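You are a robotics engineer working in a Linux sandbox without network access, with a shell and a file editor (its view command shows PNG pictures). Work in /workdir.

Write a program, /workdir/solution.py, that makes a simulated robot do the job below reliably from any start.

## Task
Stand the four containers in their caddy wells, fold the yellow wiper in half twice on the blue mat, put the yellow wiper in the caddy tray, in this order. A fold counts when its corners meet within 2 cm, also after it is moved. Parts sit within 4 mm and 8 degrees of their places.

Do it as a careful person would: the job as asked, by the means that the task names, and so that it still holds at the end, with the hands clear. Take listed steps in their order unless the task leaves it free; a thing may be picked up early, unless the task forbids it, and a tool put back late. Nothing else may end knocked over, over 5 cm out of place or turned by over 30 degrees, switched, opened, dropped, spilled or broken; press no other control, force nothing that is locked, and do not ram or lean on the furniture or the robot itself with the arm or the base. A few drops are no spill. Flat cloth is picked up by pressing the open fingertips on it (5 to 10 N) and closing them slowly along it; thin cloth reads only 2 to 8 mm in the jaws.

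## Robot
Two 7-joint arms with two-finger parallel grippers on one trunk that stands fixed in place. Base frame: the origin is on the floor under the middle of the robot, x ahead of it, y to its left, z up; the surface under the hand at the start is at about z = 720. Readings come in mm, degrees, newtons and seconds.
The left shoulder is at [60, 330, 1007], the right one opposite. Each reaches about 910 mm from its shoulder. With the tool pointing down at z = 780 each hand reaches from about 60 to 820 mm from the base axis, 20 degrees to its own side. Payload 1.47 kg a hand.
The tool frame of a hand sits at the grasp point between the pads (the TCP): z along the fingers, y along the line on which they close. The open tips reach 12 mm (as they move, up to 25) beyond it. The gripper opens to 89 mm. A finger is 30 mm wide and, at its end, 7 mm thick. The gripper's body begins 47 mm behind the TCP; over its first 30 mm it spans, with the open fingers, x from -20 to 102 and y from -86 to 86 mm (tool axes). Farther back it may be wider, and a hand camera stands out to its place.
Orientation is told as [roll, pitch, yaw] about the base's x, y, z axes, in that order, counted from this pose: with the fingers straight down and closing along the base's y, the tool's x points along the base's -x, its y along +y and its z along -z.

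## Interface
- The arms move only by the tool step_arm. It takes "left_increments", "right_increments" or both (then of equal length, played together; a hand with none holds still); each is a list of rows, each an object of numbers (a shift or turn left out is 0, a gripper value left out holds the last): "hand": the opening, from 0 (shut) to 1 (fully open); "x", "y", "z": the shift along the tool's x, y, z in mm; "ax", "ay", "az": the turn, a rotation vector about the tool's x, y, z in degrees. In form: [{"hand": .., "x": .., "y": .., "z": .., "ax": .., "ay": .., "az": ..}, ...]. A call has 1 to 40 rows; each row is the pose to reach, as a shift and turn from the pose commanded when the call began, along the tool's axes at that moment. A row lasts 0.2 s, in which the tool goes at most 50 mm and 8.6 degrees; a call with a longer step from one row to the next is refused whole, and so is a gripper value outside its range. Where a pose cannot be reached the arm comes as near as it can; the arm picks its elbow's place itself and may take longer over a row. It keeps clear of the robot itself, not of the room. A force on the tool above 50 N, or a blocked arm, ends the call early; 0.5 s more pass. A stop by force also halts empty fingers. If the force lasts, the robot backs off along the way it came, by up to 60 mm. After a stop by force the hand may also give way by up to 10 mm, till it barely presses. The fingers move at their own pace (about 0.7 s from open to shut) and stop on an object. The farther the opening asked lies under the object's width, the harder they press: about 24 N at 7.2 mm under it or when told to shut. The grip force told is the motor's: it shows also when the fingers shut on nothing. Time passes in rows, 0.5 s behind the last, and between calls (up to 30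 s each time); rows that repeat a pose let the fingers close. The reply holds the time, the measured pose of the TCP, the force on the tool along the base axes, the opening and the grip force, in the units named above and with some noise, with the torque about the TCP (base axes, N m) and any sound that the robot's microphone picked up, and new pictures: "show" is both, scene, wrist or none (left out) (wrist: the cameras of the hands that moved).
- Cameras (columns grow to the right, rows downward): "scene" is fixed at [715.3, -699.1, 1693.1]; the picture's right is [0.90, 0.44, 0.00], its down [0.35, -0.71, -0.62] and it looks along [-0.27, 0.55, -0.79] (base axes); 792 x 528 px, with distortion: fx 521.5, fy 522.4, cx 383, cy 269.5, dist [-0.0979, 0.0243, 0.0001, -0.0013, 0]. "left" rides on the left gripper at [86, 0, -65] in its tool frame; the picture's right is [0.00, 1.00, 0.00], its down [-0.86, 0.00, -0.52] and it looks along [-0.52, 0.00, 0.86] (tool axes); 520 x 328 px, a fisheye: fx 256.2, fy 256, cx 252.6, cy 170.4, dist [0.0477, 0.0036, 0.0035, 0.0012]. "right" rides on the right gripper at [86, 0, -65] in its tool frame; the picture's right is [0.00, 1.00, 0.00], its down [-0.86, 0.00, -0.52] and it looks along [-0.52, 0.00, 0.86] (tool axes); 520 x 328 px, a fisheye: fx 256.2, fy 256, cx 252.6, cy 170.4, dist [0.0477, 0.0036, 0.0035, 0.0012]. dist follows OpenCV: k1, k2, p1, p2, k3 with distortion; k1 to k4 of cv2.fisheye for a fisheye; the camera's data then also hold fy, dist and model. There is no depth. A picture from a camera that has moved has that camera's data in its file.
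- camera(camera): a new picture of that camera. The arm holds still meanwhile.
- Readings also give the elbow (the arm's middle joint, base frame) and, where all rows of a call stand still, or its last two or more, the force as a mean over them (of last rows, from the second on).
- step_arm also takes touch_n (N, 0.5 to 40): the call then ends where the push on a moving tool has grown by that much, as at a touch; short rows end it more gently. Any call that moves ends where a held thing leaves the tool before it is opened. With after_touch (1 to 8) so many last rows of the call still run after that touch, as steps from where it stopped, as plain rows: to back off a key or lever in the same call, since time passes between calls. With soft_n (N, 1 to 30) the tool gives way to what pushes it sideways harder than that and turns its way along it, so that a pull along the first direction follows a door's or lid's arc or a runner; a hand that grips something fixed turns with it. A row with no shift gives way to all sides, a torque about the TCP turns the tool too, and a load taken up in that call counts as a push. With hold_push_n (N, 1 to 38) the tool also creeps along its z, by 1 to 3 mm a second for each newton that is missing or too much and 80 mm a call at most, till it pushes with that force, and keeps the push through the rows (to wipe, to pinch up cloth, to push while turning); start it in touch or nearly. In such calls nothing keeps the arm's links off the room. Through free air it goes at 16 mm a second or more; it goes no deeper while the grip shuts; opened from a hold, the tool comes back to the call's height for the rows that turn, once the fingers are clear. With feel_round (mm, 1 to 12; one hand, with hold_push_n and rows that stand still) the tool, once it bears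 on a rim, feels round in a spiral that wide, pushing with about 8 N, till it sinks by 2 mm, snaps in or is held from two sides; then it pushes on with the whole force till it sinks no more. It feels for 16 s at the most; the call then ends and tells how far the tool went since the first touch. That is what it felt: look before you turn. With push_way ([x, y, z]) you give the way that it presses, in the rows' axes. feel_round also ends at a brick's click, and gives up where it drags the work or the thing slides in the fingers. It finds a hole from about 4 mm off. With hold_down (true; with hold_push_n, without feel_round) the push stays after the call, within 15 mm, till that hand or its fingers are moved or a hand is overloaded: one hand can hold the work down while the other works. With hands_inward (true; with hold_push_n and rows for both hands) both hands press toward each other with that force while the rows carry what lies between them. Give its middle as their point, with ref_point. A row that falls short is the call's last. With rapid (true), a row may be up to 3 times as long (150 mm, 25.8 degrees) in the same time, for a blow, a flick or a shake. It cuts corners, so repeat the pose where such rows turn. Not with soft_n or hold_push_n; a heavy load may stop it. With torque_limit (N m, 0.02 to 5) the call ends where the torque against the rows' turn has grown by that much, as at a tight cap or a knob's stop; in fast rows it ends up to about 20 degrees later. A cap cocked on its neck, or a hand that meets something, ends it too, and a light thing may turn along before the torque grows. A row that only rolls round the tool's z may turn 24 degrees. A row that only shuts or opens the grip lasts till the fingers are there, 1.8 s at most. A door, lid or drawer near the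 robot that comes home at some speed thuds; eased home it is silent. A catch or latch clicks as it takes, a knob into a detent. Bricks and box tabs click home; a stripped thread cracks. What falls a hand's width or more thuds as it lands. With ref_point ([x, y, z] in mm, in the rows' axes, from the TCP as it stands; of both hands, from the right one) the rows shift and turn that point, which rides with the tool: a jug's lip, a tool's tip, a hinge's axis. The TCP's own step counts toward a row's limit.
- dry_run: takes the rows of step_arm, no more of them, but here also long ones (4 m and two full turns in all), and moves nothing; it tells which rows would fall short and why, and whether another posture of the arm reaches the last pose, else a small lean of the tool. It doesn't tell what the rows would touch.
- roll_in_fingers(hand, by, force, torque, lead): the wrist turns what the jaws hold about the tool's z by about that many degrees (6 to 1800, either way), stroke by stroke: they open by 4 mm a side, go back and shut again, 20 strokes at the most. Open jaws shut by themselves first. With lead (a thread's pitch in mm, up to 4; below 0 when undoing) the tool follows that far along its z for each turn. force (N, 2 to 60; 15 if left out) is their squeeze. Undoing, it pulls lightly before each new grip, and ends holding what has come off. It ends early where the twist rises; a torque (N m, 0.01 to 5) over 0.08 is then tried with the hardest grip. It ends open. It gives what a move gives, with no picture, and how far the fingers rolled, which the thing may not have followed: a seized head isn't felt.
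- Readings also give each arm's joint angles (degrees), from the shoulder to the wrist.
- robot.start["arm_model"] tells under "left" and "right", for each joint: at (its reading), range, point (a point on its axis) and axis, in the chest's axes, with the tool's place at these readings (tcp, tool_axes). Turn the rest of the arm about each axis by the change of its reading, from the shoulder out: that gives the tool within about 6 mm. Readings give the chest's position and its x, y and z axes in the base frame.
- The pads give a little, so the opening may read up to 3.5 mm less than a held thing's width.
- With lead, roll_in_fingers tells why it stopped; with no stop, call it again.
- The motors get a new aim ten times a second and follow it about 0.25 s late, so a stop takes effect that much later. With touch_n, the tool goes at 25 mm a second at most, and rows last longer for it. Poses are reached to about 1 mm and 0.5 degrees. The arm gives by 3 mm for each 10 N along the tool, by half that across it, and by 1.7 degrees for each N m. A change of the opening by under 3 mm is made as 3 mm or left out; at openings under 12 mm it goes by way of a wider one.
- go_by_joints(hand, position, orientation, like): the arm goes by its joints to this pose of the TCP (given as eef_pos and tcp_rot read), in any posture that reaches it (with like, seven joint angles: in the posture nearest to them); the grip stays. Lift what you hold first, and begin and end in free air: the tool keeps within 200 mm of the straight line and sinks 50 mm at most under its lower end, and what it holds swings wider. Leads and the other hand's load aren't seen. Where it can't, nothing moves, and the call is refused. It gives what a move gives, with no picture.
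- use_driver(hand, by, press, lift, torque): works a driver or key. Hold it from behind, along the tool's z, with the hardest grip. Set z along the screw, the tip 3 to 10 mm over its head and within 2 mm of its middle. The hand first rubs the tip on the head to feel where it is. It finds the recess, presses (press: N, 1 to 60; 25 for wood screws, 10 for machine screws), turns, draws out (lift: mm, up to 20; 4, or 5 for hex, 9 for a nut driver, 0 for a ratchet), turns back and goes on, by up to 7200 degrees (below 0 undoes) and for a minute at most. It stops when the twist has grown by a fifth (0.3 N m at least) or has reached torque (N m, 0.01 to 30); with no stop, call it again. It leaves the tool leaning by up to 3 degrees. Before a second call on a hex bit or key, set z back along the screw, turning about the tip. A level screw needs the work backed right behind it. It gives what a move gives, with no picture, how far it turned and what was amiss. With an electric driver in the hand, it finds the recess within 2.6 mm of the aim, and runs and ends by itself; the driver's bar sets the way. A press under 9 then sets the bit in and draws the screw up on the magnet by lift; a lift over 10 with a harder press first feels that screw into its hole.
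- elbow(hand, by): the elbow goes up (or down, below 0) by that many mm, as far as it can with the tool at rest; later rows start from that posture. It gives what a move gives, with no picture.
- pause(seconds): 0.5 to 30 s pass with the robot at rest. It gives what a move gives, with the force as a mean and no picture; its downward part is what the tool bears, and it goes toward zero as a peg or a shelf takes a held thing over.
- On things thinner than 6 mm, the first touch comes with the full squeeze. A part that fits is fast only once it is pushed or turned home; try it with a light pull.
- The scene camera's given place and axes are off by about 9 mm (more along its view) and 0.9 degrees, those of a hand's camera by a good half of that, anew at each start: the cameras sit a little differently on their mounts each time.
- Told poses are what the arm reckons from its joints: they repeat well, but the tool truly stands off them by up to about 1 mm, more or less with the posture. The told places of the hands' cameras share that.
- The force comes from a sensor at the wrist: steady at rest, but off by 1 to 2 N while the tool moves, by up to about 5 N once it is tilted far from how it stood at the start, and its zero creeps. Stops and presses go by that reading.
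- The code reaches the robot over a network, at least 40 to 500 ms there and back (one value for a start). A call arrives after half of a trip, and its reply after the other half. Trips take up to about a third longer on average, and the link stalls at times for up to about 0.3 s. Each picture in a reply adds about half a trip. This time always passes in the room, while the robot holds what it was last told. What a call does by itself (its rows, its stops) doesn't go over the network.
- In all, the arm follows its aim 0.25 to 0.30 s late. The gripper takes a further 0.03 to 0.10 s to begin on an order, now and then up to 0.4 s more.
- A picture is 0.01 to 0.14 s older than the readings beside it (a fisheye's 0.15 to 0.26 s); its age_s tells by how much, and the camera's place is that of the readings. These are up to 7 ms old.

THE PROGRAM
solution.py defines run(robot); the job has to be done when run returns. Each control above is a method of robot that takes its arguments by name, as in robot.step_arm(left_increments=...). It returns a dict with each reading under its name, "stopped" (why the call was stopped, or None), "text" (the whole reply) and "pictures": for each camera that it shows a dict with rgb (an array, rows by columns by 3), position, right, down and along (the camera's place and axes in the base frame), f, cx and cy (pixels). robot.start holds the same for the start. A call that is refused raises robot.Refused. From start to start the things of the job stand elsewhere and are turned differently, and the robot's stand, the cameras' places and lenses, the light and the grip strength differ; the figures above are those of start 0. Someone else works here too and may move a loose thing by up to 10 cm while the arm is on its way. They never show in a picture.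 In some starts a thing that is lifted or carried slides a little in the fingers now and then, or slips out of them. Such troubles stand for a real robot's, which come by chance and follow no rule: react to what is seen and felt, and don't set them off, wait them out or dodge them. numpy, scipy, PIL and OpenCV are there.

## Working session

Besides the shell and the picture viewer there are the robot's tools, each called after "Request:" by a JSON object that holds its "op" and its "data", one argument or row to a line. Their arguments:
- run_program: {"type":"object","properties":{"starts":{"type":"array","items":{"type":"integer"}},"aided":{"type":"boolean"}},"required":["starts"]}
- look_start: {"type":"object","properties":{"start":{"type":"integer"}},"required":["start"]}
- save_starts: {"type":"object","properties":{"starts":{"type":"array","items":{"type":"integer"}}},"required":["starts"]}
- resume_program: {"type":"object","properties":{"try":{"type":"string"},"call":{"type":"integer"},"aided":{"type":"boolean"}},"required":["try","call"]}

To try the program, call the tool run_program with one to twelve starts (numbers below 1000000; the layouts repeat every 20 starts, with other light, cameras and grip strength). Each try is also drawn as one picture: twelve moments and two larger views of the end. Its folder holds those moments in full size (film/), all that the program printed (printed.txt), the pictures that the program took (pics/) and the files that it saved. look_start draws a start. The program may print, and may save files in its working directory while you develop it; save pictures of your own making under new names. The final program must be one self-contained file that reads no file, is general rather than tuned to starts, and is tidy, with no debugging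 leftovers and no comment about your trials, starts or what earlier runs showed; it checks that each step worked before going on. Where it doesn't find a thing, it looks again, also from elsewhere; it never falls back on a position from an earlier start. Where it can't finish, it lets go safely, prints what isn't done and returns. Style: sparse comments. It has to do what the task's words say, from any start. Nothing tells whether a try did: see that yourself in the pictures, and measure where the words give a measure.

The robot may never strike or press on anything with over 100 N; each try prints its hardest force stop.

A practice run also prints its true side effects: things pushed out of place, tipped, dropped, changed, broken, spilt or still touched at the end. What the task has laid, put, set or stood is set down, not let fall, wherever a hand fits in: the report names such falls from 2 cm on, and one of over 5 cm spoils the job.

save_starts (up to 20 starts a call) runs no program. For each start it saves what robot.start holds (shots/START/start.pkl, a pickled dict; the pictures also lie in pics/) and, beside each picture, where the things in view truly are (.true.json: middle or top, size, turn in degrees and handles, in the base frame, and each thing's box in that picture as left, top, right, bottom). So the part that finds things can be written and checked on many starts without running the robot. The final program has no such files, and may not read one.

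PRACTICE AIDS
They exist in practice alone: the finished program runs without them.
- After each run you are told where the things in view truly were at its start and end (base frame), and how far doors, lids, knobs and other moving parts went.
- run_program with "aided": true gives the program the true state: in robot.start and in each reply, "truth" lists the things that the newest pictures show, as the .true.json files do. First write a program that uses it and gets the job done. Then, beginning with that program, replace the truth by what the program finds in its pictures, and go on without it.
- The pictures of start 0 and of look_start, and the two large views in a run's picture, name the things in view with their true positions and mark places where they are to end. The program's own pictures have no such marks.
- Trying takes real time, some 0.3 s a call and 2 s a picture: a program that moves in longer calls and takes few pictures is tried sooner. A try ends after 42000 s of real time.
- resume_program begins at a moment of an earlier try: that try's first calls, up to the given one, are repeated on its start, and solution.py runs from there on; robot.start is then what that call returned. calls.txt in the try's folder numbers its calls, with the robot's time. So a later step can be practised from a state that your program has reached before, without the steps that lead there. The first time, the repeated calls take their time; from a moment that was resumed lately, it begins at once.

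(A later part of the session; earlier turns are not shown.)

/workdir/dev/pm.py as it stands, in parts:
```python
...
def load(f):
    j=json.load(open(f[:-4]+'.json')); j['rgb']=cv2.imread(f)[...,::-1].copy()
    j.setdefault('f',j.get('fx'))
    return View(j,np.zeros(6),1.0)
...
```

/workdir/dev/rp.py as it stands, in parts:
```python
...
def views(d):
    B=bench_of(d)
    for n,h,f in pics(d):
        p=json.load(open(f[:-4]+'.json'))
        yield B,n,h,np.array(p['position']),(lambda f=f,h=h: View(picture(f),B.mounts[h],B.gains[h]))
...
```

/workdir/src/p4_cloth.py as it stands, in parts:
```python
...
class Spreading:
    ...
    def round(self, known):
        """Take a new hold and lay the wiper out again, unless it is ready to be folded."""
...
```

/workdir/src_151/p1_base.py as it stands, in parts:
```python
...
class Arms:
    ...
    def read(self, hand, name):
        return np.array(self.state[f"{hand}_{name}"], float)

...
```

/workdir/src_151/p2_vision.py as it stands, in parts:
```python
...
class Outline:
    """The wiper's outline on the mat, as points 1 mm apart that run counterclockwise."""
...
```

```bash
cd /workdir; sed -n 1,260p src/p3_bench.py
```

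```text
# ---------------------------------------------------------------- the bench

TRAVEL_Z, HIGH_TRAVEL_Z = 900.0, 965.0
CONTAINER_TRIES = 16
# The levels at which a container's foot may be carried.
OVER_MAT, OVER_WELLS = MAT_Z + np.array([18, 62, 160]), WELL_TOP + np.array([34, 142])


def hand_boxes(opening, load=None):
    """The hand and its load as boxes in the tool frame (lower and upper corners, y mirrored)."""
    gap = opening / 2
    boxes = [[(-15, gap, -12), (15, gap + 12, 25)], [(-17, gap, -47), (17, gap + 34, -12)],
             [(-20, 0, -150), (20, 86, -47)], [(20, 0, -110), (102, 35, -47)], [(-55, 0, -260), (50, 50, -58)]]
    if load:
        boxes.append([(-0.85 * load.radius, 0, -20), (0.85 * load.radius, load.radius, load.grasp)])
    return np.array(boxes, float)


def container_points(container, foot, axis=UP):
    """Points all over a container."""
    side = unit(np.cross(axis, [0.0, 1.0, 0.0] if axis is UP else UP))
    ring = heading(np.arange(0, 360, 36)).T @ np.array([side, np.cross(axis, side)])
    rings = [(h, container.radius) for h in np.linspace(10, container.body, 5)]
    rings += [(container.height, 2.0), container.lid[:2]]
    return np.concatenate([foot + h * axis + r * ring for h, r in rings])


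class Bench:
    """What is known of the work place, and the looks that tell it."""

    def __init__(self, robot):
        self.robot = robot
        self.arms = Arms(robot)
        self.mounts = {h: np.zeros(6) for h in HANDS}
        self.gains = {h: np.ones(3) for h in HANDS}
        self.middle = self.ends = None
        self.caddy = None
        self.standing = {}
        self.lying = {}
        self.seated = set()
        # The foot and axis of those standing or lying containers that have fallen on or against the wells.
        self.propped = {}
        self.heap = np.zeros((0, 2))

    def look(self, hand):
        reply = self.robot.camera(camera=hand)
        keep(hand, reply, self.mounts[hand])  #D
        return View(reply["pictures"][hand], self.mounts[hand], self.gains[hand])

    def look_from(self, poses, rise=True):
        if rise:
            self.arms.rise(poses, TRAVEL_Z)
        self.arms.move(poses, rest=2, opening=JAW_SPAN, speed=240)
        return {hand: self.look(hand) for hand in poses}

    def well(self, container):
        return self.caddy[:2] + turned(container.well, self.caddy[2])

    def survey(self, shift):
        """Calibrate the hand cameras and find the mat, the caddy and the things on the mat."""
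        self.arms.park(HANDS)
        middle = 470 + shift
        for _ in range(2):
            over = middle
            first = self.look_from({h: view_pose([over + 50, 320 * SIDE[h]], 380, 180) for h in HANDS})
            self.gains = {h: white_balance(View(v.picture, self.mounts[h], 1.0)) for h, v in first.items()}
            first = {h: View(v.picture, self.mounts[h], self.gains[h]) for h, v in first.items()}
            middle = find_mat(first.values())
            if abs(middle - over) < 55:
                break
        caddy, share = find_caddy(first["right"], [middle - 40, -320], (120, 220), 2.8)
        if share < 0.45:
            raise Trouble("the caddy was not found")
        views = {h: [first[h]] for h in HANDS}
        for yaw in (90, 270):
            side = heading(yaw)
            seen = self.look_from({"left": view_pose([middle - 20, 300] - 40 * side, 340, yaw),
                                   "right": view_pose(caddy[:2] + [70, 0] - 25 * side, 260, yaw, 15)})
            for hand in HANDS:
                views[hand].append(seen[hand])
        self.mounts, self.middle, self.caddy = calibrate(views, middle, caddy)
        note("survey", {h: g.round(2).tolist() for h, g in self.gains.items()}, self.mounts, self.middle, self.caddy)  #D
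        self.note_containers(views["left"] + views["right"][:1], CONTAINERS, [self.middle, 250], (215, 450))
        self.note_mat([views["left"][0], views["right"][0]])

    def check_caddy(self, view):
        """Follow the caddy if it has been moved; tells whether it shows."""
        caddy, share = near = fit_caddy(view, self.caddy)
        note("  caddy", caddy - self.caddy, share)  #D
        if share < 0.35:
            fits = near, fit_caddy(view, caddy), find_caddy(view, self.caddy[:2], 130)
            caddy, share = max(fits, key=lambda fit: fit[1])
            note("  caddy anew", caddy - self.caddy, share)  #D
        if share >= 0.3 and norm(caddy[:2] - self.caddy[:2]) + 2.5 * abs(caddy[2] - self.caddy[2]) > 2:
            self.caddy = caddy
        return share >= 0.3 or near[1] > 0.11

    def look_at_caddy(self, spot=(0, 10), yaw=270):
        view = self.look_from({"right": view_pose(self.caddy[:2] + turned(spot, self.caddy[2]), 370, yaw, 15)})["right"]
        self.check_caddy(view)
        return view

    def note_containers(self, views, containers, centre, half, least=0.6):
        found = []
        for container in containers:
            spot, fit = find_upright(views, container, centre, half)
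            note("  see", container.name, spot, round(fit, 2), off(container, spot))  #D
            if fit > least:
                self.standing[container] = spot
                self.lying.pop(container, None)
                found.append(container)
        return found

    def note_lying(self, views, container, centre):
        middle, angle, fit = find_lying(views, container, centre, 120)
        note("  lying?", container.name, middle, angle, round(fit, 2), off(container, middle))  #D
        if fit > 0.72:
            self.lying[container] = middle, angle
        return fit > 0.72

    def note_propped(self, views, container):
        foot, axis, fit = find_anyhow(views, container, self.well(VIAL))
        middle = (foot + axis * container.height / 2)[:2]
        note("  propped?", container.name, foot, axis * 100, fit, off(container, middle))  #D
        if fit < 1.45 or self.from_wells(middle) > 68:
            return False
        self.propped[container] = foot, axis
        if axis[2] > 0.68:
            self.standing[container] = middle
        else:
            self.lying[container] = middle, bearing(axis)
        return True

    def note_mat(self, views):
        """Where the mat ends, and where the wiper covers it."""
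        grid = plane_grid([self.middle, 0], (204, 900), 12.0)
        blue = np.any([v.sample(blueness(v), lift(grid, MAT_Z)) > 0.12 for v in views], 0)
        self.ends = np.percentile(grid[0, blue.mean(0) >= blue.mean(), 1], [0, 100])
        covered = sum(v.sample(colour_maps(v)["yellow"], lift(grid, MAT_Z + 15)) for v in views) > 0.6
        self.heap = grid[ndimage.binary_opening(covered, np.ones((2, 2))) & self.on_mat(grid, 0)]

    def rest(self, container):
        """The foot and axis of a container."""
        if container in self.propped:
            return self.propped[container]
        if container in self.lying:
            return resting(container, *self.lying[container], z=self.ground(self.lying[container][0]))
        if container in self.standing:
            return lift(self.standing[container], MAT_Z), UP
        return lift(self.well(container), CADDY_FLOOR), UP

    def obstacles(self, but=None):
        """Points on everything that stands on the mat."""
        found = [container_points(c, *self.rest(c)) for c in {*self.standing, *self.lying, *self.seated} - {but}]
        return np.concatenate([lift(self.heap, MAT_Z + 53), caddy_rims(self.caddy)[0], *found])

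    def from_wells(self, spot):
        return min(norm(spot - self.well(c)) for c in CONTAINERS)

    def in_tray(self, spot, margin=0.0):
        return np.all(np.abs(turned(spot - self.caddy[:2], -self.caddy[2])) < TRAY_HALF - margin, -1)

    def ground(self, spot):
        return CADDY_FLOOR if self.from_wells(spot) < 12 or self.in_tray(spot) else MAT_Z

    def clearance(self, poses, opening, obstacles, load=None):
        """The gap that the hand keeps at each pose; a gap along the tool counts threefold."""
        poses = np.array(poses, float)
        axes = Rotation.from_euler("xyz", poses[:, :2:-1], degrees=True).as_matrix() * [-1, 1, -1]
        near = obstacles[norm(obstacles[:, None, :2] - poses[::4, :2]).min(1) < 260]
        local = (near - poses[:, None, :3]) @ axes
        local[..., 1] = np.abs(local[..., 1])
        least = np.full(len(poses), 100.0)
        for low, high in hand_boxes(opening, load):
            least = np.minimum(least, norm((local - np.clip(local, low, high)) * [1, 1, 3]).min(1, initial=100))
            edges = itertools.product((low[0], high[0]), np.linspace(-high[1], high[1], 5), (low[2], high[2]))
            edges = np.array(list(edges)) @ axes.transpose(0, 2, 1) + poses[:, None, :3]
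            least = np.minimum(least, self.room_behind(edges).min(1))
        return least

    def room_behind(self, points):
        """What stands behind the mat leans away from it, and ends beside the caddy."""
        x, y, z = np.moveaxis(points, -1, 0)
        return self.middle + MAT_DEPTH / 2 + np.where(y > self.caddy[1] + 65, 8 + 0.33 * (z - MAT_Z), 215) - x

    def on_mat(self, spot, margin):
        half = [MAT_DEPTH / 2, np.ptp(self.ends) / 2 - 20]
        return np.all(np.abs(spot - [self.middle, self.ends.mean()]) + margin < half, -1)


class Containers:
    """Stands the containers in their wells; what only the left hand reaches is first set down for the right."""

    def __init__(self, bench):
        self.bench, self.arms = bench, bench.arms
        self.gripped, self.slid = None, 0
        self.tries = dict.fromkeys(CONTAINERS, 0)
        self.lost = {c for c in CONTAINERS if c not in bench.standing}
        self.raised_at = {h: np.zeros((0, 2)) for h in HANDS}

    @staticmethod
    def opening(container):
        return min(2 * container.radius + 24, JAW_SPAN)

    def gaps(self, grasps, container):
        """The gap that the open hand keeps in each grasp. A low rim may be under the fingertips, not between them."""
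        bench, opening = self.bench, self.opening(container)
        obstacles = bench.obstacles(container)
        tall, every = (bench.clearance(grasps, opening, obstacles[obstacles[:, 2] > z]) for z in (WELL_TOP, 0))
        takes_rim = bench.clearance(grasps, opening - 28, obstacles[obstacles[:, 2] == TRAY_TOP]) == 0
        return np.minimum(tall, np.where(takes_rim, -8, every + 3))

    def best_grasp(self, hand, container, spot, prefer):
        """The pose and clearance of the best grasp at a spot, or None where the hand does not reach."""
        poses = [Pose(*spot, MAT_Z + container.grasp, yaw) for yaw in np.arange(0, 360, 10.0)]
        poses = [p for p in poses if reachable(hand, p, turn=140) and reachable(hand, p._replace(z=TRAVEL_Z))]
        if not poses:
            return None
        gaps = self.gaps(poses, container)
        best = np.argmax(np.minimum(gaps, 22) - 0.02 * np.abs(wrap(np.array([p.yaw for p in poses]) - prefer)))
        return poses[best], gaps[best]

    def choose_hand(self, container):
        """The right hand where it has a good grasp, else the hand with the better one."""
        spot = self.bench.standing[container]
        grasps = {h: self.best_grasp(h, container, spot, 270 if h == "right" else 180) for h in HANDS}
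        options = [(min(g[1], 10) + (h == "right"), h) for h, g in grasps.items() if g]
        return max(options, default=(-100, "left"))

    def urgency(self, container):
        """Those that can be grasped come first, and of them the ones that stand in the way of the others."""
        bench, ease = self.bench, 5.5
        if container in bench.propped:
            ease = 8
        elif container in bench.standing:
            ease = min(self.choose_hand(container)[0], 6) - bench.standing[container][1] / 2000
        elif container in bench.lying and norm(bench.lying[container][0] - bench.caddy[:2]) < 280:
            ease = 6.5
        return ease - self.tries[container] // 2

    def view_of(self, spot, yaw):
        """A view from beside a spot, by a hand that gets there."""
        spot = np.minimum(spot, [self.bench.middle + 150, np.inf])
        options = [(h, view_pose(spot - 80 * heading(a), 330, a)) for a in (yaw, 180, 240, 120) for h in HANDS]
        hand, pose = max(options, key=lambda o: min(reach_margin(*o), 30, 150 - abs(wrist_turn(*o)))
                         + 5 * (o[1].yaw == yaw) + SIDE[o[0]] * spot[1] / 1000)
        self.arms.park([OTHER[hand]])
        return self.bench.look_from({hand: within_reach(hand, pose)})[hand]

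    def search(self, container):
        """Look for a container from more and more places, and from nearer by at whatever resembles it."""
        bench = self.bench
        bench.propped.pop(container, None)
        last, tries = bench.standing.pop(container, bench.lying.pop(container, [(0, 300)])[0]), self.tries[container]
        yaws, least = np.roll([180, 250, 110], tries // 2), 0.73 if tries % 4 < 3 else 0.6
        for yaw, y in itertools.product(yaws, sorted((300, 60, -300, 500, -150), key=lambda y: abs(y - last[1]))):
            view = self.view_of(np.array([bench.middle - 40, y]), yaw)
            if self.is_seated(view, container):
```

```bash
cd /workdir; cat dev/pm.py; python3 - <<'E'
exec(open('/workdir/dev/rp.py').read())
d='/workdir/runs/151_start200'
for B,n,h,pos,mk in views(d):
    if 800<n<1010:
        v=mk()
        try:
            O=Outline(v,pos[:2],B.middle-205); s=(O.middle,O.mask.sum())
        except Trouble: s=None
        print(n,h,pos,s)
E
```

```text
import sys,glob,json,os
exec(open('/workdir/final_151.py').read())
# pm.py SIZE run_startN first last : top views of the pictures of a try without logs
def load(f):
    j=json.load(open(f[:-4]+'.json')); j['rgb']=cv2.imread(f)[...,::-1].copy()
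    j.setdefault('f',j.get('fx'))
    return View(j,np.zeros(6),1.0)
if __name__=='__main__':
    S=int(sys.argv[1]); d='/workdir/runs/'+sys.argv[2]; a,b=int(sys.argv[3]),int(sys.argv[4])
    T={int(l.split()[0]):float(l.split()[1]) for l in open(d+'/calls.txt')}
    ims=[]
    for f in sorted(glob.glob(d+'/pics/*.png'),key=lambda f:int(os.path.basename(f).split('_')[0])):
        n=int(os.path.basename(f).split('_')[0])
        if not a<=n<=b or 'scene' in f: continue
        v=load(f); h=v.origin[2]-720
        if h>300:
            c=v.origin[:2]+[40,0]; im=v.sample(v.rgb,lift(plane_grid(c,270,1.2),722))[::-1,::-1,::-1]
        else: im=v.rgb[:,96:424,::-1]; c=v.origin[:2]
        im=cv2.resize(np.ascontiguousarray(im).astype(np.uint8),(S,S),interpolation=cv2.INTER_AREA)
        cv2.putText(im,'%d%s t%d'%(n,f.split('_')[-1][0],T.get(n-1,0)),(2,12),0,.42,(0,255,0),1)
        cv2.putText(im,'%d,%d'%tuple(c),(2,S-4),0,.4,(255,255,255),1); ims.append(im)
    k=1560//S; ims=ims[:k*(1560//S)]; ims+= [ims[0]*0]*(-len(ims)%k)
    cv2.imwrite('/workdir/dev/m.png',np.vstack([np.hstack(ims[i:i+k]) for i in range(0,len(ims),k)]))
813 right [ 436.5  -40.5 1119.6] (array([551.4,  75. ]), np.uint64(36386))
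818 right [ 436.   122.5 1120.2] (array([541.4, 229.8]), np.uint64(32071))
839 left [ 436.1  344.  1120.2] (array([571.9, 187.7]), np.uint64(21392))
846 left [ 436.1  189.7 1120.6] (array([483.1, -10.8]), np.uint64(22223))
855 left [ 434.7  188.5 1120.2] (array([491.6,  43.5]), np.uint64(22071))
863 right [ 466.8  234.2 1123.3] (array([501.6,  32.8]), np.uint64(24773))
865 right [ 502.2   32.9 1131. ] (array([501. ,  37.1]), np.uint64(24519))
882 right [ 436.6  105.6 1118.5] (array([511.7, 220.8]), np.uint64(38150))
921 left [ 465.7  259.6 1122.6] None
925 right [ 450.8   31.1 1132.3] None
928 left [ 451.8  300.6 1139.3] None
930 right [ 452.6 -249.9 1150.5] None
934 right [ 450.8 -248.7 1122.1] None
936 right [ 450.5   30.2 1130.7] None
939 left [ 450.8  299.2 1140.5] None
941 right [ 452.1 -250.2 1150.4] None
945 right [ 452.1 -249.7 1120.1] None
947 right [ 451.    30.7 1130.6] None
950 left [ 451.3  299.4 1140.1] None
952 right [ 451.8 -249.4 1150.5] None
956 right [ 450.9 -249.6 1120.7] None
958 right [ 452.2   30.9 1129.8] None
961 left [ 451.7  300.1 1139.8] None
963 right [ 451.9 -249.9 1150.2] None
967 right [ 452.2 -249.3 1119.3] None
969 right [ 450.1   29.5 1130.5] None
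972 left [ 450.5  299.4 1138.9] None
974 right [ 452.7 -249.3 1149.9] None
978 right [ 452.5 -249.5 1120.1] None
980 right [ 450.1   30.7 1129.9] None
983 left [ 452.2  300.8 1140. ] None
985 right [ 452.4 -248.8 1150.2] None
989 right [ 452.3 -250.  1118.4] None
992 right [ 452.3   30.8 1131.5] None
995 left [ 452.2  299.7 1140. ] None
997 right [ 451.4 -248.9 1150.6] None
1001 right [ 451.  -250.  1119.4] None
1003 right [ 450.8   31.  1130.1] None
1006 left [ 450.9  300.3 1141. ] None
1008 right [ 450.7 -249.7 1149.3] None
```

```bash
cd /workdir; sed -n 880,925p runs/151_start200/calls.txt | cut -c1-230; python3 dev/pm.py 380 151_start200 860 928
```

```text
880 1887.2 s step_arm
881 1889.6 s step_arm
882 1889.8 s camera
883 1892.1 s step_arm
884 1892.3 s camera
885 1893.8 s step_arm
886 1896.5 s step_arm
887 1898.7 s step_arm
888 1899.0 s camera
889 1901.5 s step_arm
890 1901.7 s camera
891 1903.2 s step_arm
892 1905.8 s step_arm
893 1905.9 s camera
894 1908.2 s step_arm
895 1908.4 s camera
896 1910.7 s step_arm
897 1913.5 s step_arm
898 1915.6 s step_arm
899 1915.8 s camera
900 1919.1 s step_arm
901 1919.3 s camera
902 1920.8 s step_arm
903 1923.2 s step_arm
904 1923.4 s camera
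905 1925.6 s step_arm
906 1925.9 s camera
907 1927.5 s step_arm
908 1930.3 s step_arm
909 1933.4 s step_arm
910 1933.6 s camera
911 1936.2 s step_arm
912 1936.4 s camera
913 1937.8 s step_arm
914 1940.2 s step_arm
915 1940.4 s camera
916 1942.8 s step_arm
917 1943.0 s camera
918 1944.5 s step_arm
919 1947.3 s step_arm
920 1950.2 s step_arm
921 1950.4 s camera
922 1952.9 s step_arm
923 1953.2 s camera
924 1954.7 s step_arm
925 1957.0 s step_arm
```

View /workdir/dev/m.png

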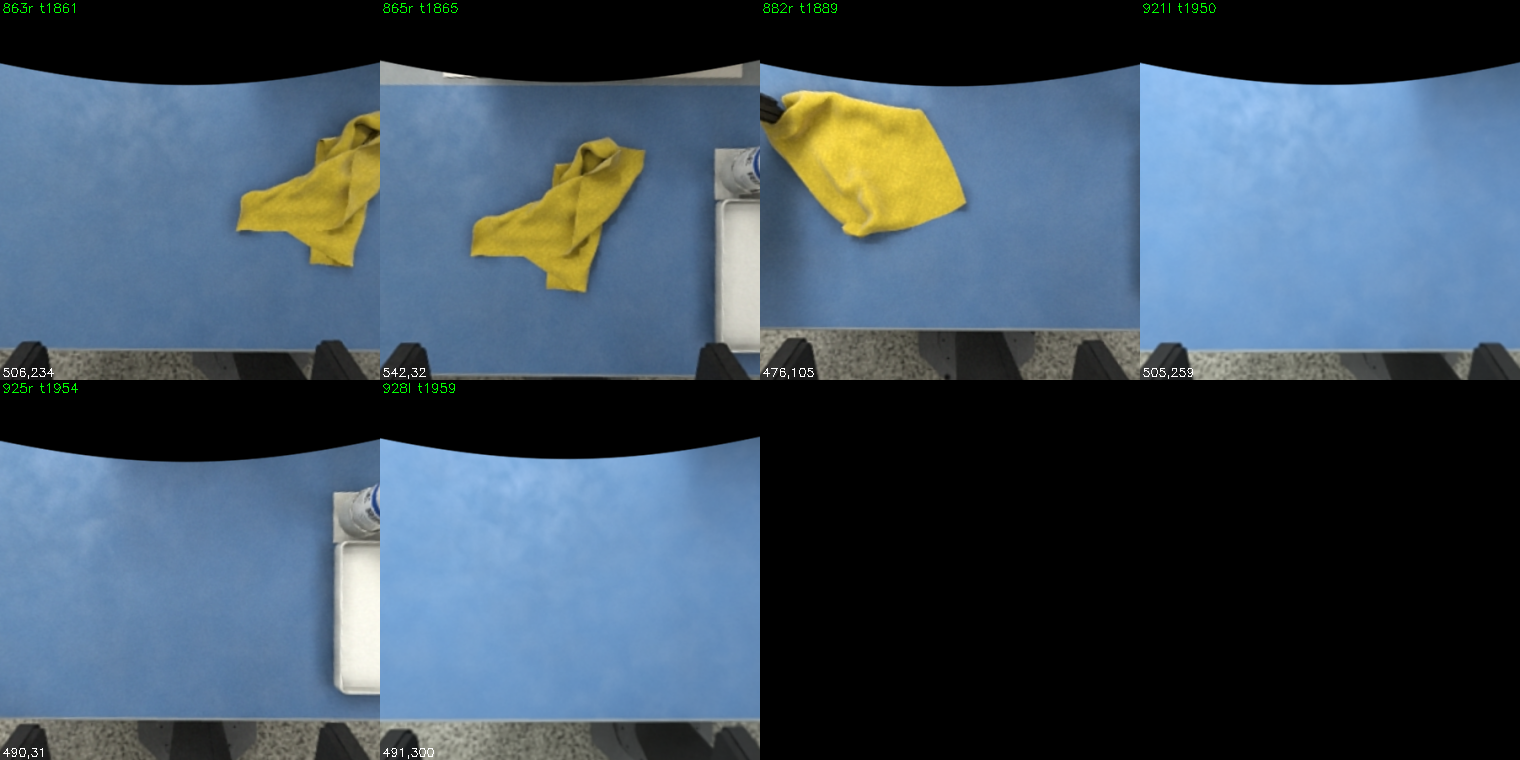

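```bash
cd /workdir/runs; grep -l "not in view" */printed.txt */log.txt 2>/dev/null | tr '\n' ' '; echo; for r in 137 138 142 146 151; do echo $r $(cat ${r}_*/printed.txt | grep -c "anew") ; done; cat 13[5-9]_*/printed.txt 14*_*/printed.txt 15*/printed.txt | sed 's/[0-9]\+/N/g' | cut -c1-150 | sort | uniq -c | sort -rn | head -40; nproc; free -g
```

```text
115_start5/printed.txt 116_start14/printed.txt 151_start200/printed.txt 115_start5/log.txt 116_start14/log.txt 
137 18
138 24
142 26
146 22
151 270
    230 Taking the wiper anew, since the wiper is not in view.
     44 Taking the wiper anew, since the wiper lies in a bundle.
     43 Taking the wiper anew, since the wiper cannot be taken where it lies.
     28 On the mat, the corners lie N mm apart.
     27 Not done: the wiper does not lie folded in the tray.
     23 Folding again, since the corners do not meet.
     17 Trying again, since the wiper does not lie flat.
     17 Taking the wiper anew, since a pleat does not come out.
     17 In the tray, the corners lie N mm apart.
     11 Done.
      9 Taking the wiper anew, since the wiper slipped out.
      8 Trying again, since the first fold is uneven.
      7 Taking the wiper anew, since a move ended early (stopped in row N (left hand): the held thing left the tool; the commanded pose is now the measured on
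      6 Not done: the swab canister does not stand in its well; the wiper does not lie folded in the tray.
      4 Taking the wiper anew, since the fingers gathered no cloth.
      4 Taking the wiper anew, since a move ended early (stopped in row N (right hand): the held thing left the tool; the commanded pose is now the measured o
      4 Looking again, since the caddy was not found.
      3 On the mat, the corners lie inf mm apart.
      3 Not done: the rinse bottle does not stand in its well; the wiper does not lie folded in the tray.
      2 Taking the wiper anew, since a move ended early (out of reach).
      2 Not done: the lens fluid vial does not stand in its well; the wiper does not lie folded in the tray.
      2 Looking for the swab canister again, since a move ended early (stopped in row N (right hand): the held thing left the tool; the commanded pose is now 
      2 Looking for the lens fluid vial again, since a move ended early (stopped in row N (right hand): the held thing left the tool; the commanded pose is no
      1 Not done: the lens fluid vial does not stand in its well; the swab canister does not stand in its well; the duster can does not stand in its well; the
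      1 Not done: the duster can does not stand in its well; the wiper does not lie folded in the tray.
      1 Looking for the rinse bottle again, since the rinse bottle slipped.
      1 Looking for the duster can again, since a move ended early (stopped in row N (right hand): the held thing left the tool; the commanded pose is now the
      1 Giving up, since the mat and the caddy were not found.
2
               total        used        free      shared  buff/cache   available
Mem:               3           0           3           0           0           3
Swap:              0           0           0
```

```bash
cd /workdir; python3 - <<'E'
import glob,os,json
d='/workdir/runs/151_start200'
L=[l.split() for l in open(d+'/calls.txt')]
cams=[i for i,l in enumerate(L) if l[-1]=='camera']
F=sorted((int(os.path.basename(f).split('_')[0]),f) for f in glob.glob(d+'/pics/*.png'))
F=[f for f in F if f[0]]
print(len(cams),len(F))
k=[i for i,f in enumerate(F) if f[0]==882][0]
prev=None
for l in L[cams[k]-2:cams[k+1]+1]:
    print(l, None if prev is None else round(float(l[1])-prev,1)); prev=float(l[1])
print(json.load(open(F[k][1][:-4]+'.json')))
E
ls runs/151_start200/film
```

```text
1027 1027
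['813', '1768.0', 's', 'elbow'] None
['814', '1772.5', 's', 'step_arm'] 4.5
['815', '1772.7', 's', 'camera'] 0.2
['816', '1774.0', 's', 'elbow'] 1.3
['817', '1777.3', 's', 'step_arm'] 3.3
['818', '1778.3', 's', 'elbow'] 1.0
['819', '1779.8', 's', 'elbow'] 1.5
['820', '1781.1', 's', 'step_arm'] 1.3
['821', '1782.4', 's', 'step_arm'] 1.3
['822', '1786.2', 's', 'step_arm'] 3.8
['823', '1788.3', 's', 'step_arm'] 2.1
['824', '1789.2', 's', 'step_arm'] 0.9
['825', '1792.6', 's', 'step_arm'] 3.4
['826', '1793.7', 's', 'step_arm'] 1.1
['827', '1794.6', 's', 'step_arm'] 0.9
['828', '1795.5', 's', 'step_arm'] 0.9
['829', '1796.6', 's', 'step_arm'] 1.1
['830', '1805.2', 's', 'step_arm'] 8.6
['831', '1806.1', 's', 'step_arm'] 0.9
['832', '1807.5', 's', 'step_arm'] 1.4
['833', '1812.4', 's', 'step_arm'] 4.9
['834', '1813.3', 's', 'step_arm'] 0.9
['835', '1814.3', 's', 'step_arm'] 1.0
['836', '1815.2', 's', 'step_arm'] 0.9
['837', '1816.2', 's', 'step_arm'] 1.0
['838', '1817.1', 's', 'step_arm'] 0.9
['839', '1818.0', 's', 'step_arm'] 0.9
['840', '1819.0', 's', 'step_arm'] 1.0
['841', '1819.9', 's', 'step_arm'] 0.9
['842', '1821.0', 's', 'step_arm'] 1.1
['843', '1830.4', 's', 'step_arm'] 9.4
['844', '1832.3', 's', 'step_arm'] 1.9
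['845', '1834.1', 's', 'step_arm'] 1.8
['846', '1835.2', 's', 'step_arm'] 1.1
['847', '1836.8', 's', 'step_arm'] 1.6
['848', '1838.7', 's', 'step_arm'] 1.9
['849', '1840.0', 's', 'step_arm'] 1.3
['850', '1841.7', 's', 'step_arm'] 1.7
['851', '1842.8', 's', 'step_arm'] 1.1
['852', '1846.3', 's', 'step_arm'] 3.5
['853', '1849.0', 's', 'step_arm'] 2.7
['854', '1849.1', 's', 'camera'] 0.1
{'position': [436.6, 105.6, 1118.5], 'right': [-0.0032, -1.0, 0.0067], 'down': [-0.9778, 0.0045, 0.2099], 'along': [-0.2099, -0.0059, -0.9777], 'f': 256.2, 'cx': 252.6, 'cy': 170.4, 'fy': 256.0, 'dist': [0.0477, 0.0036, 0.0035, 0.0012], 'model': 'fisheye', 'age_s': 0.214}
00_0s.png
01_103s.png
02_259s.png
03_513s.png
04_887s.png
05_1353s.png
06_2057s.png
07_2663s.png
08_3272s.png
09_3818s.png
10_4689s.png
11_5685s.png
```

```bash
cd /workdir/runs; for f in $(grep -l "TROUBLE.*\(left the tool\|wiper slipped\)" 1[2-4][0-9]_*/log.txt); do echo "== $f"; grep -n -B4 -A6 "TROUBLE.*\(left the tool\|wiper slipped\)" $f | grep -v "elbow\|rect" | cut -c1-200; done | tail -230
```

```text
148-  likeness 2.36 0.93 0
149-  lying? swab canister [559.2 153. ] 87.00 1.00 ('v74', [-0.8, -2.0])
150-STAND rinse bottle 589.10
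151-  clear? lens fluid vial 342.93 41.20
--
209-  grip right 48.80 21.2 [0.  0.2 0.6]
210-  route [[541.0, 51.0, 884.0, 270.0, 0.0, 0.0], [576.0, -153.0, 884.0, 270.0, 0.0, 0.0], [610.0, -358.0, 884.0, 270.0, 0.0, 0.0]]
211-  sag 0
212-  SHORT stopped in row 7 (right hand): the held thing left the tool; the commanded pose is now the measured one [[381, 551, 1018, 180, 0, 0], [611, -358, 885, 270, 0, 0]] t 849.20
213:TROUBLE a move ended early (stopped in row 7 (right hand): the held thing left the tool; the comma [ 381.   550.9 1017.5  179.7    0.2    0. ] [ 610.8 -358.5  885.2  270.5   -0.1    0.1] 849.20
214-  seated? rinse bottle [14.3  2.7] 0.07
215-  likeness 1.14 0.20 0
216-  seated? rinse bottle [ 3.  14.6] 0.40
217-  likeness 1.82 1.74 11
218-  likeness 1.30 1.26 0
219-  lying? rinse bottle [ 599.4 -350.8] 132.00 0.98 ('v104', [-8.6, -15.8])
== 148_start86/log.txt
41-  near rinse bottle [ 511.5 -222.9] 0.98 ('v25', [0.5, -0.9]) yaw 210.00 gap 73.85
42-  grip right 48.60 26.2 [ 0.  -0.1 -0.1]
43-  route [[511.0, -223.0, 884.0, 210.0, 0.0, 0.0], [511.0, -266.0, 884.0, 240.0, 0.0, 0.0], [510.0, -309.0, 884.0, 270.0, 0.0, 0.0]]
44-  SHORT stopped in row 5 (right hand): the held thing left the tool; the commanded pose is now the measured one [[378, 550, 1020, 180, 0, 0], [511, -223, 878, 210, 0, 0]] t 144.40
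45:TROUBLE a move ended early (stopped in row 5 (right hand): the held thing left the tool; the comma [ 378.5  549.8 1020.4  180.3   -0.1    0. ] [ 510.7 -223.2  877.7  210.1    0.2    0. ] 144.40
46-  seated? rinse bottle [-14.9  19.7] 0.26
47-  likeness 1.86 2.21 0
48-  likeness 1.39 2.46 11
49-  lying? rinse bottle [ 496.9 -245.9] 47.00 0.00 ('v28', [-7.1, -26.9])
50-  see rinse bottle [ 504.  -219.9] 0.98 ('v28', [0.0, -0.9])
51-STAND lens fluid vial 156.70
--
161-  lying? duster can [ 628.9 -493.6] 17.00 0.99 ('v86', [-2.1, -1.6])
162-  likeness 2.45 1.20 0
163-  lying? duster can [438.  89.] 135.00 1.00 ('v87', [1.0, -2.0])
164-  SHORT stopped in row 5 (right hand): the held thing left the tool; the commanded pose is now the measured one [[382, 550, 1019, 180, 0, 0], [431, 96, 823, 135, 45, 0]] t 601.50
165:TROUBLE a move ended early (stopped in row 5 (right hand): the held thing left the tool; the comma [ 381.8  550.1 1018.7  179.6    0.2    0.1] [431.   95.5 822.6 135.1  44.6   0. ] 601.50
166-  seated? duster can [-16. -16.] 0.00
167-  likeness 2.34 1.73 -11
168-  likeness 2.37 1.02 0
169-  lying? duster can [440.  88.] 135.00 1.00 ('v89', [2.0, -3.0])
170-STAND swab canister 619.00
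171-  over swab canister [ 505.7 -195.7] 0.97 ('v90', [0.7, -0.7])
== 148_start89/log.txt
139-  likeness 2.42 1.40 -11
140-  lying? lens fluid vial [ 421.3 -381. ] 154.00 1.00 ('v70', [1.3, -1.0])
141-  SHORT stopped in row 1 (right hand): the held thing left the tool; the commanded pose is now the measured one [[382, 551, 1021, 180, 0, 0], [422, -381, 766, 154, 0, 0]] t 481.30
142-  SHORT stopped in row 2 (right hand): the held thing left the tool; the commanded pose is now the measured one [[382, 551, 1021, 180, 0, 0], [421, -380, 805, 154, 0, 0]] t 482.30
143:TROUBLE a move ended early (stopped in row 2 (right hand): the held thing left the tool; the comma [ 381.5  550.9 1021.3  179.8   -0.2   -0.3] [ 421.4 -380.5  804.9  154.2    0.2   -0.1] 482.30
144-  seated? lens fluid vial [-19. -20.] 0.24
145-  likeness 2.20 1.53 0
146-  likeness 2.24 1.62 0
147-  lying? lens fluid vial [ 420.9 -378.7] 154.00 1.00 ('v72', [-0.1, -0.7])
148-STAND lens fluid vial 494.40
149-  clear? swab canister 141.90 0.00
== 148_start92/log.txt
45-  clear? rinse bottle 158.17 36.43
46-  likeness 2.40 1.06 0
47-  lying? duster can [ 582.6 -169. ] 85.00 1.00 ('v30', [1.6, 0.0])
48-  SHORT stopped in row 5 (right hand): the held thing left the tool; the commanded pose is now the measured one [[378, 549, 1022, 180, 0, 0], [530, 171, 777, 135, 0, 0]] t 183.80
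49:TROUBLE a move ended early (stopped in row 5 (right hand): the held thing left the tool; the comma [ 378.5  548.8 1021.8  180.2    0.    -0.3] [530.2 171.2 776.6 134.9   0.   -0.3] 183.80
50-  seated? duster can [-16. -16.] 0.00
51-  likeness 0.97 0.12 0
52-  seated? duster can [-12.   1.] 0.41
53-  likeness 0.91 0.37 0
54-  seated? duster can [-16. -16.] 0.00
55-  likeness 2.59 0.82 0
--
80-  lying? swab canister [ 574.6 -168. ] 225.00 1.00 ('v46', [2.6, 3.0])
81-  likeness 2.41 1.13 0
82-  lying? swab canister [ 569.6 -170. ] 225.00 1.00 ('v47', [1.6, 2.0])
83-  SHORT stopped in row 5 (right hand): the held thing left the tool; the commanded pose is now the measured one [[382, 550, 1018, 180, 0, 0], [553, -186, 814, 225, 45, 0]] t 342.00
84:TROUBLE a move ended early (stopped in row 5 (right hand): the held thing left the tool; the comma [ 381.6  550.2 1018.4  179.9    0.1    0.4] [ 553.4 -185.7  813.8  224.8   44.9    0. ] 342.00
85-  seated? swab canister [-16. -16.] 0.00
86-  likeness 2.18 1.19 0
87-  likeness 2.31 1.02 -11
88-  lying? swab canister [ 571.9 -159.7] 220.00 1.00 ('v49', [3.9, 2.3])
89-STAND lens fluid vial 357.00
90-  over lens fluid vial [526.1 379.8] 0.82 ('v50', [0.1, -0.2])
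--
204-  clear? swab canister 343.60 42.32
205-  likeness 2.27 1.62 -11
206-  lying? lens fluid vial [ 473.6 -197. ] 311.00 0.99 ('v96', [-0.4, 3.0])
207-  SHORT stopped in row 23 (right hand): the held thing left the tool; the commanded pose is now the measured one [[380, 550, 1020, 180, 0, 0], [530, 155, 899, 142, 0, 0]] t 822.10
208:TROUBLE a move ended early (stopped in row 23 (right hand): the held thing left the tool; the comm [ 380.1  550.1 1020.2  180.     0.     0. ] [529.8 154.6 898.7 142.2   0.    0. ] 822.10
209-  seated? lens fluid vial [-13.  -12.1] 0.26
210-  likeness 2.42 0.81 -11
211-  likeness 2.28 0.80 0
212-  lying? lens fluid vial [562.9 152.8] 149.00 0.98 ('v98', [0.9, -0.2])
213-STAND lens fluid vial 835.60
214-  clear? rinse bottle 470.50 34.92
== 149_start69/log.txt
21-  lying? duster can [ 566.2 -126. ] 334.00 1.00 ('v12', [-3.8, -1.0])
22-  likeness 2.52 1.18 0
23-  lying? duster can [505.2 190. ] 135.00 1.00 ('v13', [0.2, -3.0])
24-  SHORT stopped in row 5 (left hand): the held thing left the tool; the commanded pose is now the measured one [[499, 197, 822, 135, 15, 0], [381, -479, 1021, 180, 0, 0]] t 124.00
25:TROUBLE a move ended early (stopped in row 5 (left hand): the held thing left the tool; the comman [499.1 197.  822.2 135.1  14.7   0.2] [ 380.9 -478.9 1021.2  180.1    0.1    0.4] 124.00
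26-  seated? duster can [-16. -16.] 0.00
27-  likeness 2.29 1.50 0
28-  perched? duster can [-32. -32.] 0.00 0.00 0.03 ('v15', [29.5, -559.4])
29-  likeness 2.36 1.19 0
30-  lying? duster can [498.2 197. ] 132.00 0.99 ('v15', [1.2, -3.0])
31-STAND rinse bottle 141.80
== 149_start70/log.txt
42-STAND lens fluid vial 134.50
43-  likeness 2.31 1.55 0
44-  lying? lens fluid vial [ 526.2 -137.1] 266.00 1.00 ('v22', [0.2, 0.9])
45-  SHORT stopped in row 6 (right hand): the held thing left the tool; the commanded pose is now the measured one [[381, 550, 1020, 180, 0, 0], [528, -137, 900, 266, 0, 0]] t 152.50
46:TROUBLE a move ended early (stopped in row 6 (right hand): the held thing left the tool; the comma [ 381.1  550.  1019.6  179.9   -0.2    0. ] [ 527.6 -136.6  900.   265.7    0.1    0.4] 152.50
47-  seated? lens fluid vial [ 4.  19.2] 0.24
48-  likeness 2.30 1.37 11
49-  perched? lens fluid vial [ 2.5 18.5] 0.19 0.65 0.57 ('v24', [31.2, -239.0])
50-  likeness 2.24 1.01 0
51-  lying? lens fluid vial [530.8 -60.8] 268.00 0.99 ('v24', [-0.2, 1.2])
52-STAND rinse bottle 167.40
--
152-  grip right 40.50 26.6 [ 0.4 -0.2 -0.6]
153-  route [[584.0, -165.0, 880.0, 310.0, 0.0, 0.0], [659.0, -270.0, 880.0, 270.0, 0.0, 0.0], [560.0, -375.0, 880.0, 270.0, 0.0, 0.0]]
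154-  sag 0
155-  SHORT stopped in row 6 (right hand): the held thing left the tool; the commanded pose is now the measured one [[380, 550, 1020, 180, 0, 0], [659, -270, 879, 270, 0, 0]] t 503.30
156:TROUBLE a move ended early (stopped in row 6 (right hand): the held thing left the tool; the comma [ 379.6  550.5 1019.7  180.3   -0.1    0. ] [ 659.1 -270.2  879.3  270.     0.2   -0.2] 503.30
157-  seated? lens fluid vial [ 15.3 -14.8] 0.24
158-  likeness 2.30 1.41 0
159-  perched? lens fluid vial [ 2.5 -3.8] 0.19 0.54 0.87 ('v78', [31.2, -261.3])
160-  likeness 2.27 0.98 0
161-  lying? lens fluid vial [530.1 -60.6] 267.00 0.99 ('v78', [-0.9, 1.4])
162-  seated? swab canister [-17.5  18.1] 0.61
--
233-  grip right 22.90 22.0 [ 0.9 -0.1 -0.7]
234-  route [[460.0, 182.0, 869.0, 160.0, 0.0, 0.0], [509.0, -309.0, 869.0, 125.0, 0.0, 0.0], [559.0, -321.0, 869.0, 90.0, 0.0, 0.0]]
235-  sag 1
236-  SHORT stopped in row 5 (right hand): the held thing left the tool; the commanded pose is now the measured one [[381, 550, 1021, 180, 0, 0], [473, 43, 869, 150, 0, 0]] t 873.30
237:TROUBLE a move ended early (stopped in row 5 (right hand): the held thing left the tool; the comma [ 381.4  549.7 1020.8  180.    -0.1    0. ] [473.   43.4 869.2 150.2   0.2  -0.2] 873.30
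238-  seated? lens fluid vial [-16. -16.] 0.00
239-  likeness 1.58 0.55 -22
240-  perched? lens fluid vial [-32. -32.] 0.00 0.00 0.04 ('v114', [10.9, -480.7])
241-  likeness 1.54 1.10 0
242-  lying? lens fluid vial [513.5 127.2] 22.00 0.98 ('v114', [-2.5, -0.8])
243-STAND lens fluid vial 888.00
--
248-  lying? lens fluid vial [513.5 128.2] 22.00 0.99 ('v115', [-2.5, 0.2])
249-  likeness 2.34 1.56 -11
250-  lying? lens fluid vial [490.5 150. ] 134.00 1.00 ('v116', [1.5, -3.0])
251-  SHORT stopped in row 5 (left hand): the held thing left the tool; the commanded pose is now the measured one [[490, 150, 870, 134, 0, 0], [380, -480, 1020, 180, 0, 0]] t 933.00
252:TROUBLE a move ended early (stopped in row 5 (left hand): the held thing left the tool; the comman [489.9 150.1 869.5 134.    0.2  -0.1] [ 380.  -479.8 1019.5  180.2   -0.1    0. ] 933.00
253-CRASH ~^^^^^^^^^^^^^^^^^^^^^^^^^^^^^^^^^^^^^^^^^^^^^^^^^^
254-  File "solution.py", line 247, in go
255-    raise Trouble(f"a move ended early ({stopped or 'out of reach'})")
256-<run_path>.Trouble: a move ended early (stopped in row 5 (left hand): the held thing left the tool; the commanded pose is now the measured one)
257-
258-During handling of the above exception, another exception occurred:
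== 149_start72/log.txt
48-  lying? duster can [ 565.6 -355.1] 269.00 1.00 ('v30', [0.6, 3.9])
49-  likeness 2.54 1.16 0
50-  lying? duster can [528.3 173. ] 135.00 1.00 ('v31', [1.3, -2.0])
51-  SHORT stopped in row 5 (left hand): the held thing left the tool; the commanded pose is now the measured one [[521, 180, 808, 135, 45, 0], [382, -480, 1022, 180, 0, 0]] t 246.50
52:TROUBLE a move ended early (stopped in row 5 (left hand): the held thing left the tool; the comman [520.9 179.7 808.1 134.8  44.9  -0.2] [ 382.2 -479.5 1021.6  180.2    0.     0.3] 246.50
53-  seated? duster can [-16. -16.] 0.00
54-  likeness 2.61 0.76 0
55-  perched? duster can [-32. -32.] 0.00 0.00 0.00 ('v33', [99.9, -632.6])
56-  likeness 2.56 0.86 0
57-  lying? duster can [530.4 174. ] 135.00 1.00 ('v33', [2.4, -1.0])
58-STAND swab canister 265.50
== 149_start73/log.txt
108-  lying? duster can [540.3 147. ] 90.00 1.00 ('v66', [0.3, -2.0])
109-  likeness 2.35 0.89 0
110-  lying? duster can [539.9 146.7] 90.00 1.00 ('v67', [-0.1, -2.3])
111-  SHORT stopped in row 6 (left hand): the held thing left the tool; the commanded pose is now the measured one [[540, 156, 823, 90, 0, 0], [380, -480, 1020, 180, 0, 0]] t 470.30
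112:TROUBLE a move ended early (stopped in row 6 (left hand): the held thing left the tool; the comman [539.9 156.2 823.   90.1  -0.1  -0.1] [ 379.6 -480.5 1020.2  179.9    0.    -0.1] 470.30
113-  seated? duster can [-16. -16.] 0.00
114-  likeness 2.38 0.86 0
115-  likeness 2.33 0.86 0
116-  lying? duster can [537.7 168.4] 89.00 0.99 ('v69', [-1.3, -0.6])
117-STAND lens fluid vial 487.60
118-  over lens fluid vial [ 706.3 -164.8] 0.84 ('v70', [0.3, 0.2])
--
153-  clear? swab canister 630.95 81.34
154-  likeness 2.44 1.04 0
155-  lying? duster can [538.3 167.1] 89.00 1.00 ('v91', [-0.7, -1.9])
156-  SHORT stopped in row 5 (left hand): the held thing left the tool; the commanded pose is now the measured one [[538, 177, 809, 89, 45, 0], [380, -479, 1021, 180, 0, 0]] t 597.30
157:TROUBLE a move ended early (stopped in row 5 (left hand): the held thing left the tool; the comman [538.2 176.9 808.6  89.1  45.1   0.1] [ 380.4 -479.3 1021.4  180.     0.3    0.1] 597.30
158-  seated? duster can [-16. -16.] 0.00
159-  likeness 2.36 1.41 -11
160-  perched? duster can [-32. -32.] 0.00 0.00 0.00 ('v93', [144.4, -577.9])
161-  likeness 2.34 1.15 0
162-  lying? duster can [536.3 167.4] 91.00 1.00 ('v93', [-0.7, -0.6])
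163-STAND duster can 614.20
== 149_start74/log.txt
74-  near lens fluid vial [341.6 286.3] 0.91 ('v45', [0.6, 1.3]) yaw 270.00 gap 100.00
75-  grip right 22.80 22.6 [-0.7 -0.3 -0.1]
76-  route [[341.0, 286.0, 869.0, 270.0, 0.0, 0.0], [426.0, 33.0, 869.0, 270.0, 0.0, 0.0], [510.0, -220.0, 869.0, 270.0, 0.0, 0.0]]
77-  SHORT stopped in row 5 (right hand): the held thing left the tool; the commanded pose is now the measured one [[381, 550, 1019, 180, 0, 0], [343, 286, 869, 270, 0, 0]] t 271.60
78:TROUBLE a move ended early (stopped in row 5 (right hand): the held thing left the tool; the comma [ 380.6  550.2 1019.3  180.    -0.2    0.1] [342.6 286.1 869.4 270.   -0.2  -0.1] 271.60
79-  seated? lens fluid vial [-16. -16.] 0.00
80-  likeness 2.42 1.05 0
81-  perched? lens fluid vial [  0.8 -28.6] 0.00 0.36 0.38 ('v48', [182.7, -464.7])
82-  likeness 2.40 1.10 0
83-  lying? lens fluid vial [327.5 215.5] 258.00 0.99 ('v48', [-0.5, -0.5])
84-STAND lens fluid vial 288.30
85-  clear? duster can 524.24 54.76
86-  likeness 2.36 1.72 0
87-  lying? lens fluid vial [328.2 215.9] 259.00 1.00 ('v49', [0.2, -0.1])
88-  SHORT stopped in row 7 (right hand): the held thing left the tool; the commanded pose is now the measured one [[379, 549, 1021, 180, 0, 0], [350, 232, 900, 209, 0, 0]] t 314.50
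89:TROUBLE a move ended early (stopped in row 7 (right hand): the held thing left the tool; the comma [ 379.3  549.2 1020.6  180.2    0.    -0.3] [349.5 231.7 899.9 208.9   0.   -0.1] 314.50
90-  seated? lens fluid vial [-16. -16.] 0.00
91-  likeness 2.33 1.29 0
92-  perched? lens fluid vial [-32. -32.] 0.00 0.00 0.05 ('v51', [121.8, -495.1])
93-  likeness 2.34 1.24 0
94-  lying? lens fluid vial [355.  242.4] 221.00 0.99 ('v51', [-1.0, -0.6])
95-STAND swab canister 329.80
96-  clear? duster can 250.67 28.85
97-  likeness 2.51 1.23 0
98-  lying? swab canister [423.4 -39.5] 305.00 1.00 ('v52', [-0.6, 1.5])
99-  SHORT stopped in row 5 (right hand): the held thing left the tool; the commanded pose is now the measured one [[380, 550, 1020, 180, 0, 0], [435, -56, 863, 305, 0, 0]] t 352.80
100:TROUBLE a move ended early (stopped in row 5 (right hand): the held thing left the tool; the comma [ 380.3  549.9 1020.5  179.6    0.    -0.4] [435.1 -55.8 863.  305.    0.1   0.1] 352.80
101-  seated? lens fluid vial [-16. -16.] 0.00
102-  likeness 2.32 1.30 0
103-  perched? lens fluid vial [-32. -32.] 0.00 0.00 0.05 ('v54', [121.8, -495.1])
104-  likeness 2.34 1.24 0
105-  lying? lens fluid vial [355.  242.4] 221.00 0.99 ('v54', [-1.0, -0.6])
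106-  seated? swab canister [-16. -16.] 0.00
--
163-  clear? swab canister 598.72 55.90
164-  likeness 2.35 1.66 0
165-  lying? lens fluid vial [356.6 242.8] 222.00 0.99 ('v85', [0.6, -0.2])
166-  SHORT stopped in row 6 (right hand): the held thing left the tool; the commanded pose is now the measured one [[382, 548, 1020, 180, 0, 0], [357, 243, 888, 222, 0, 0]] t 678.60
167:TROUBLE a move ended early (stopped in row 6 (right hand): the held thing left the tool; the comma [ 382.1  548.4 1020.5  179.7    0.1   -0.1] [356.7 242.7 887.9 221.9  -0.2   0. ] 678.60
168-  seated? lens fluid vial [-16. -16.] 0.00
169-  likeness 2.13 1.29 11
170-  likeness 2.36 1.24 -11
171-  lying? lens fluid vial [354.  244.2] 217.00 0.99 ('v87', [1.0, -0.8])
172-STAND lens fluid vial 701.30
173-  clear? rinse bottle 431.61 56.25
```

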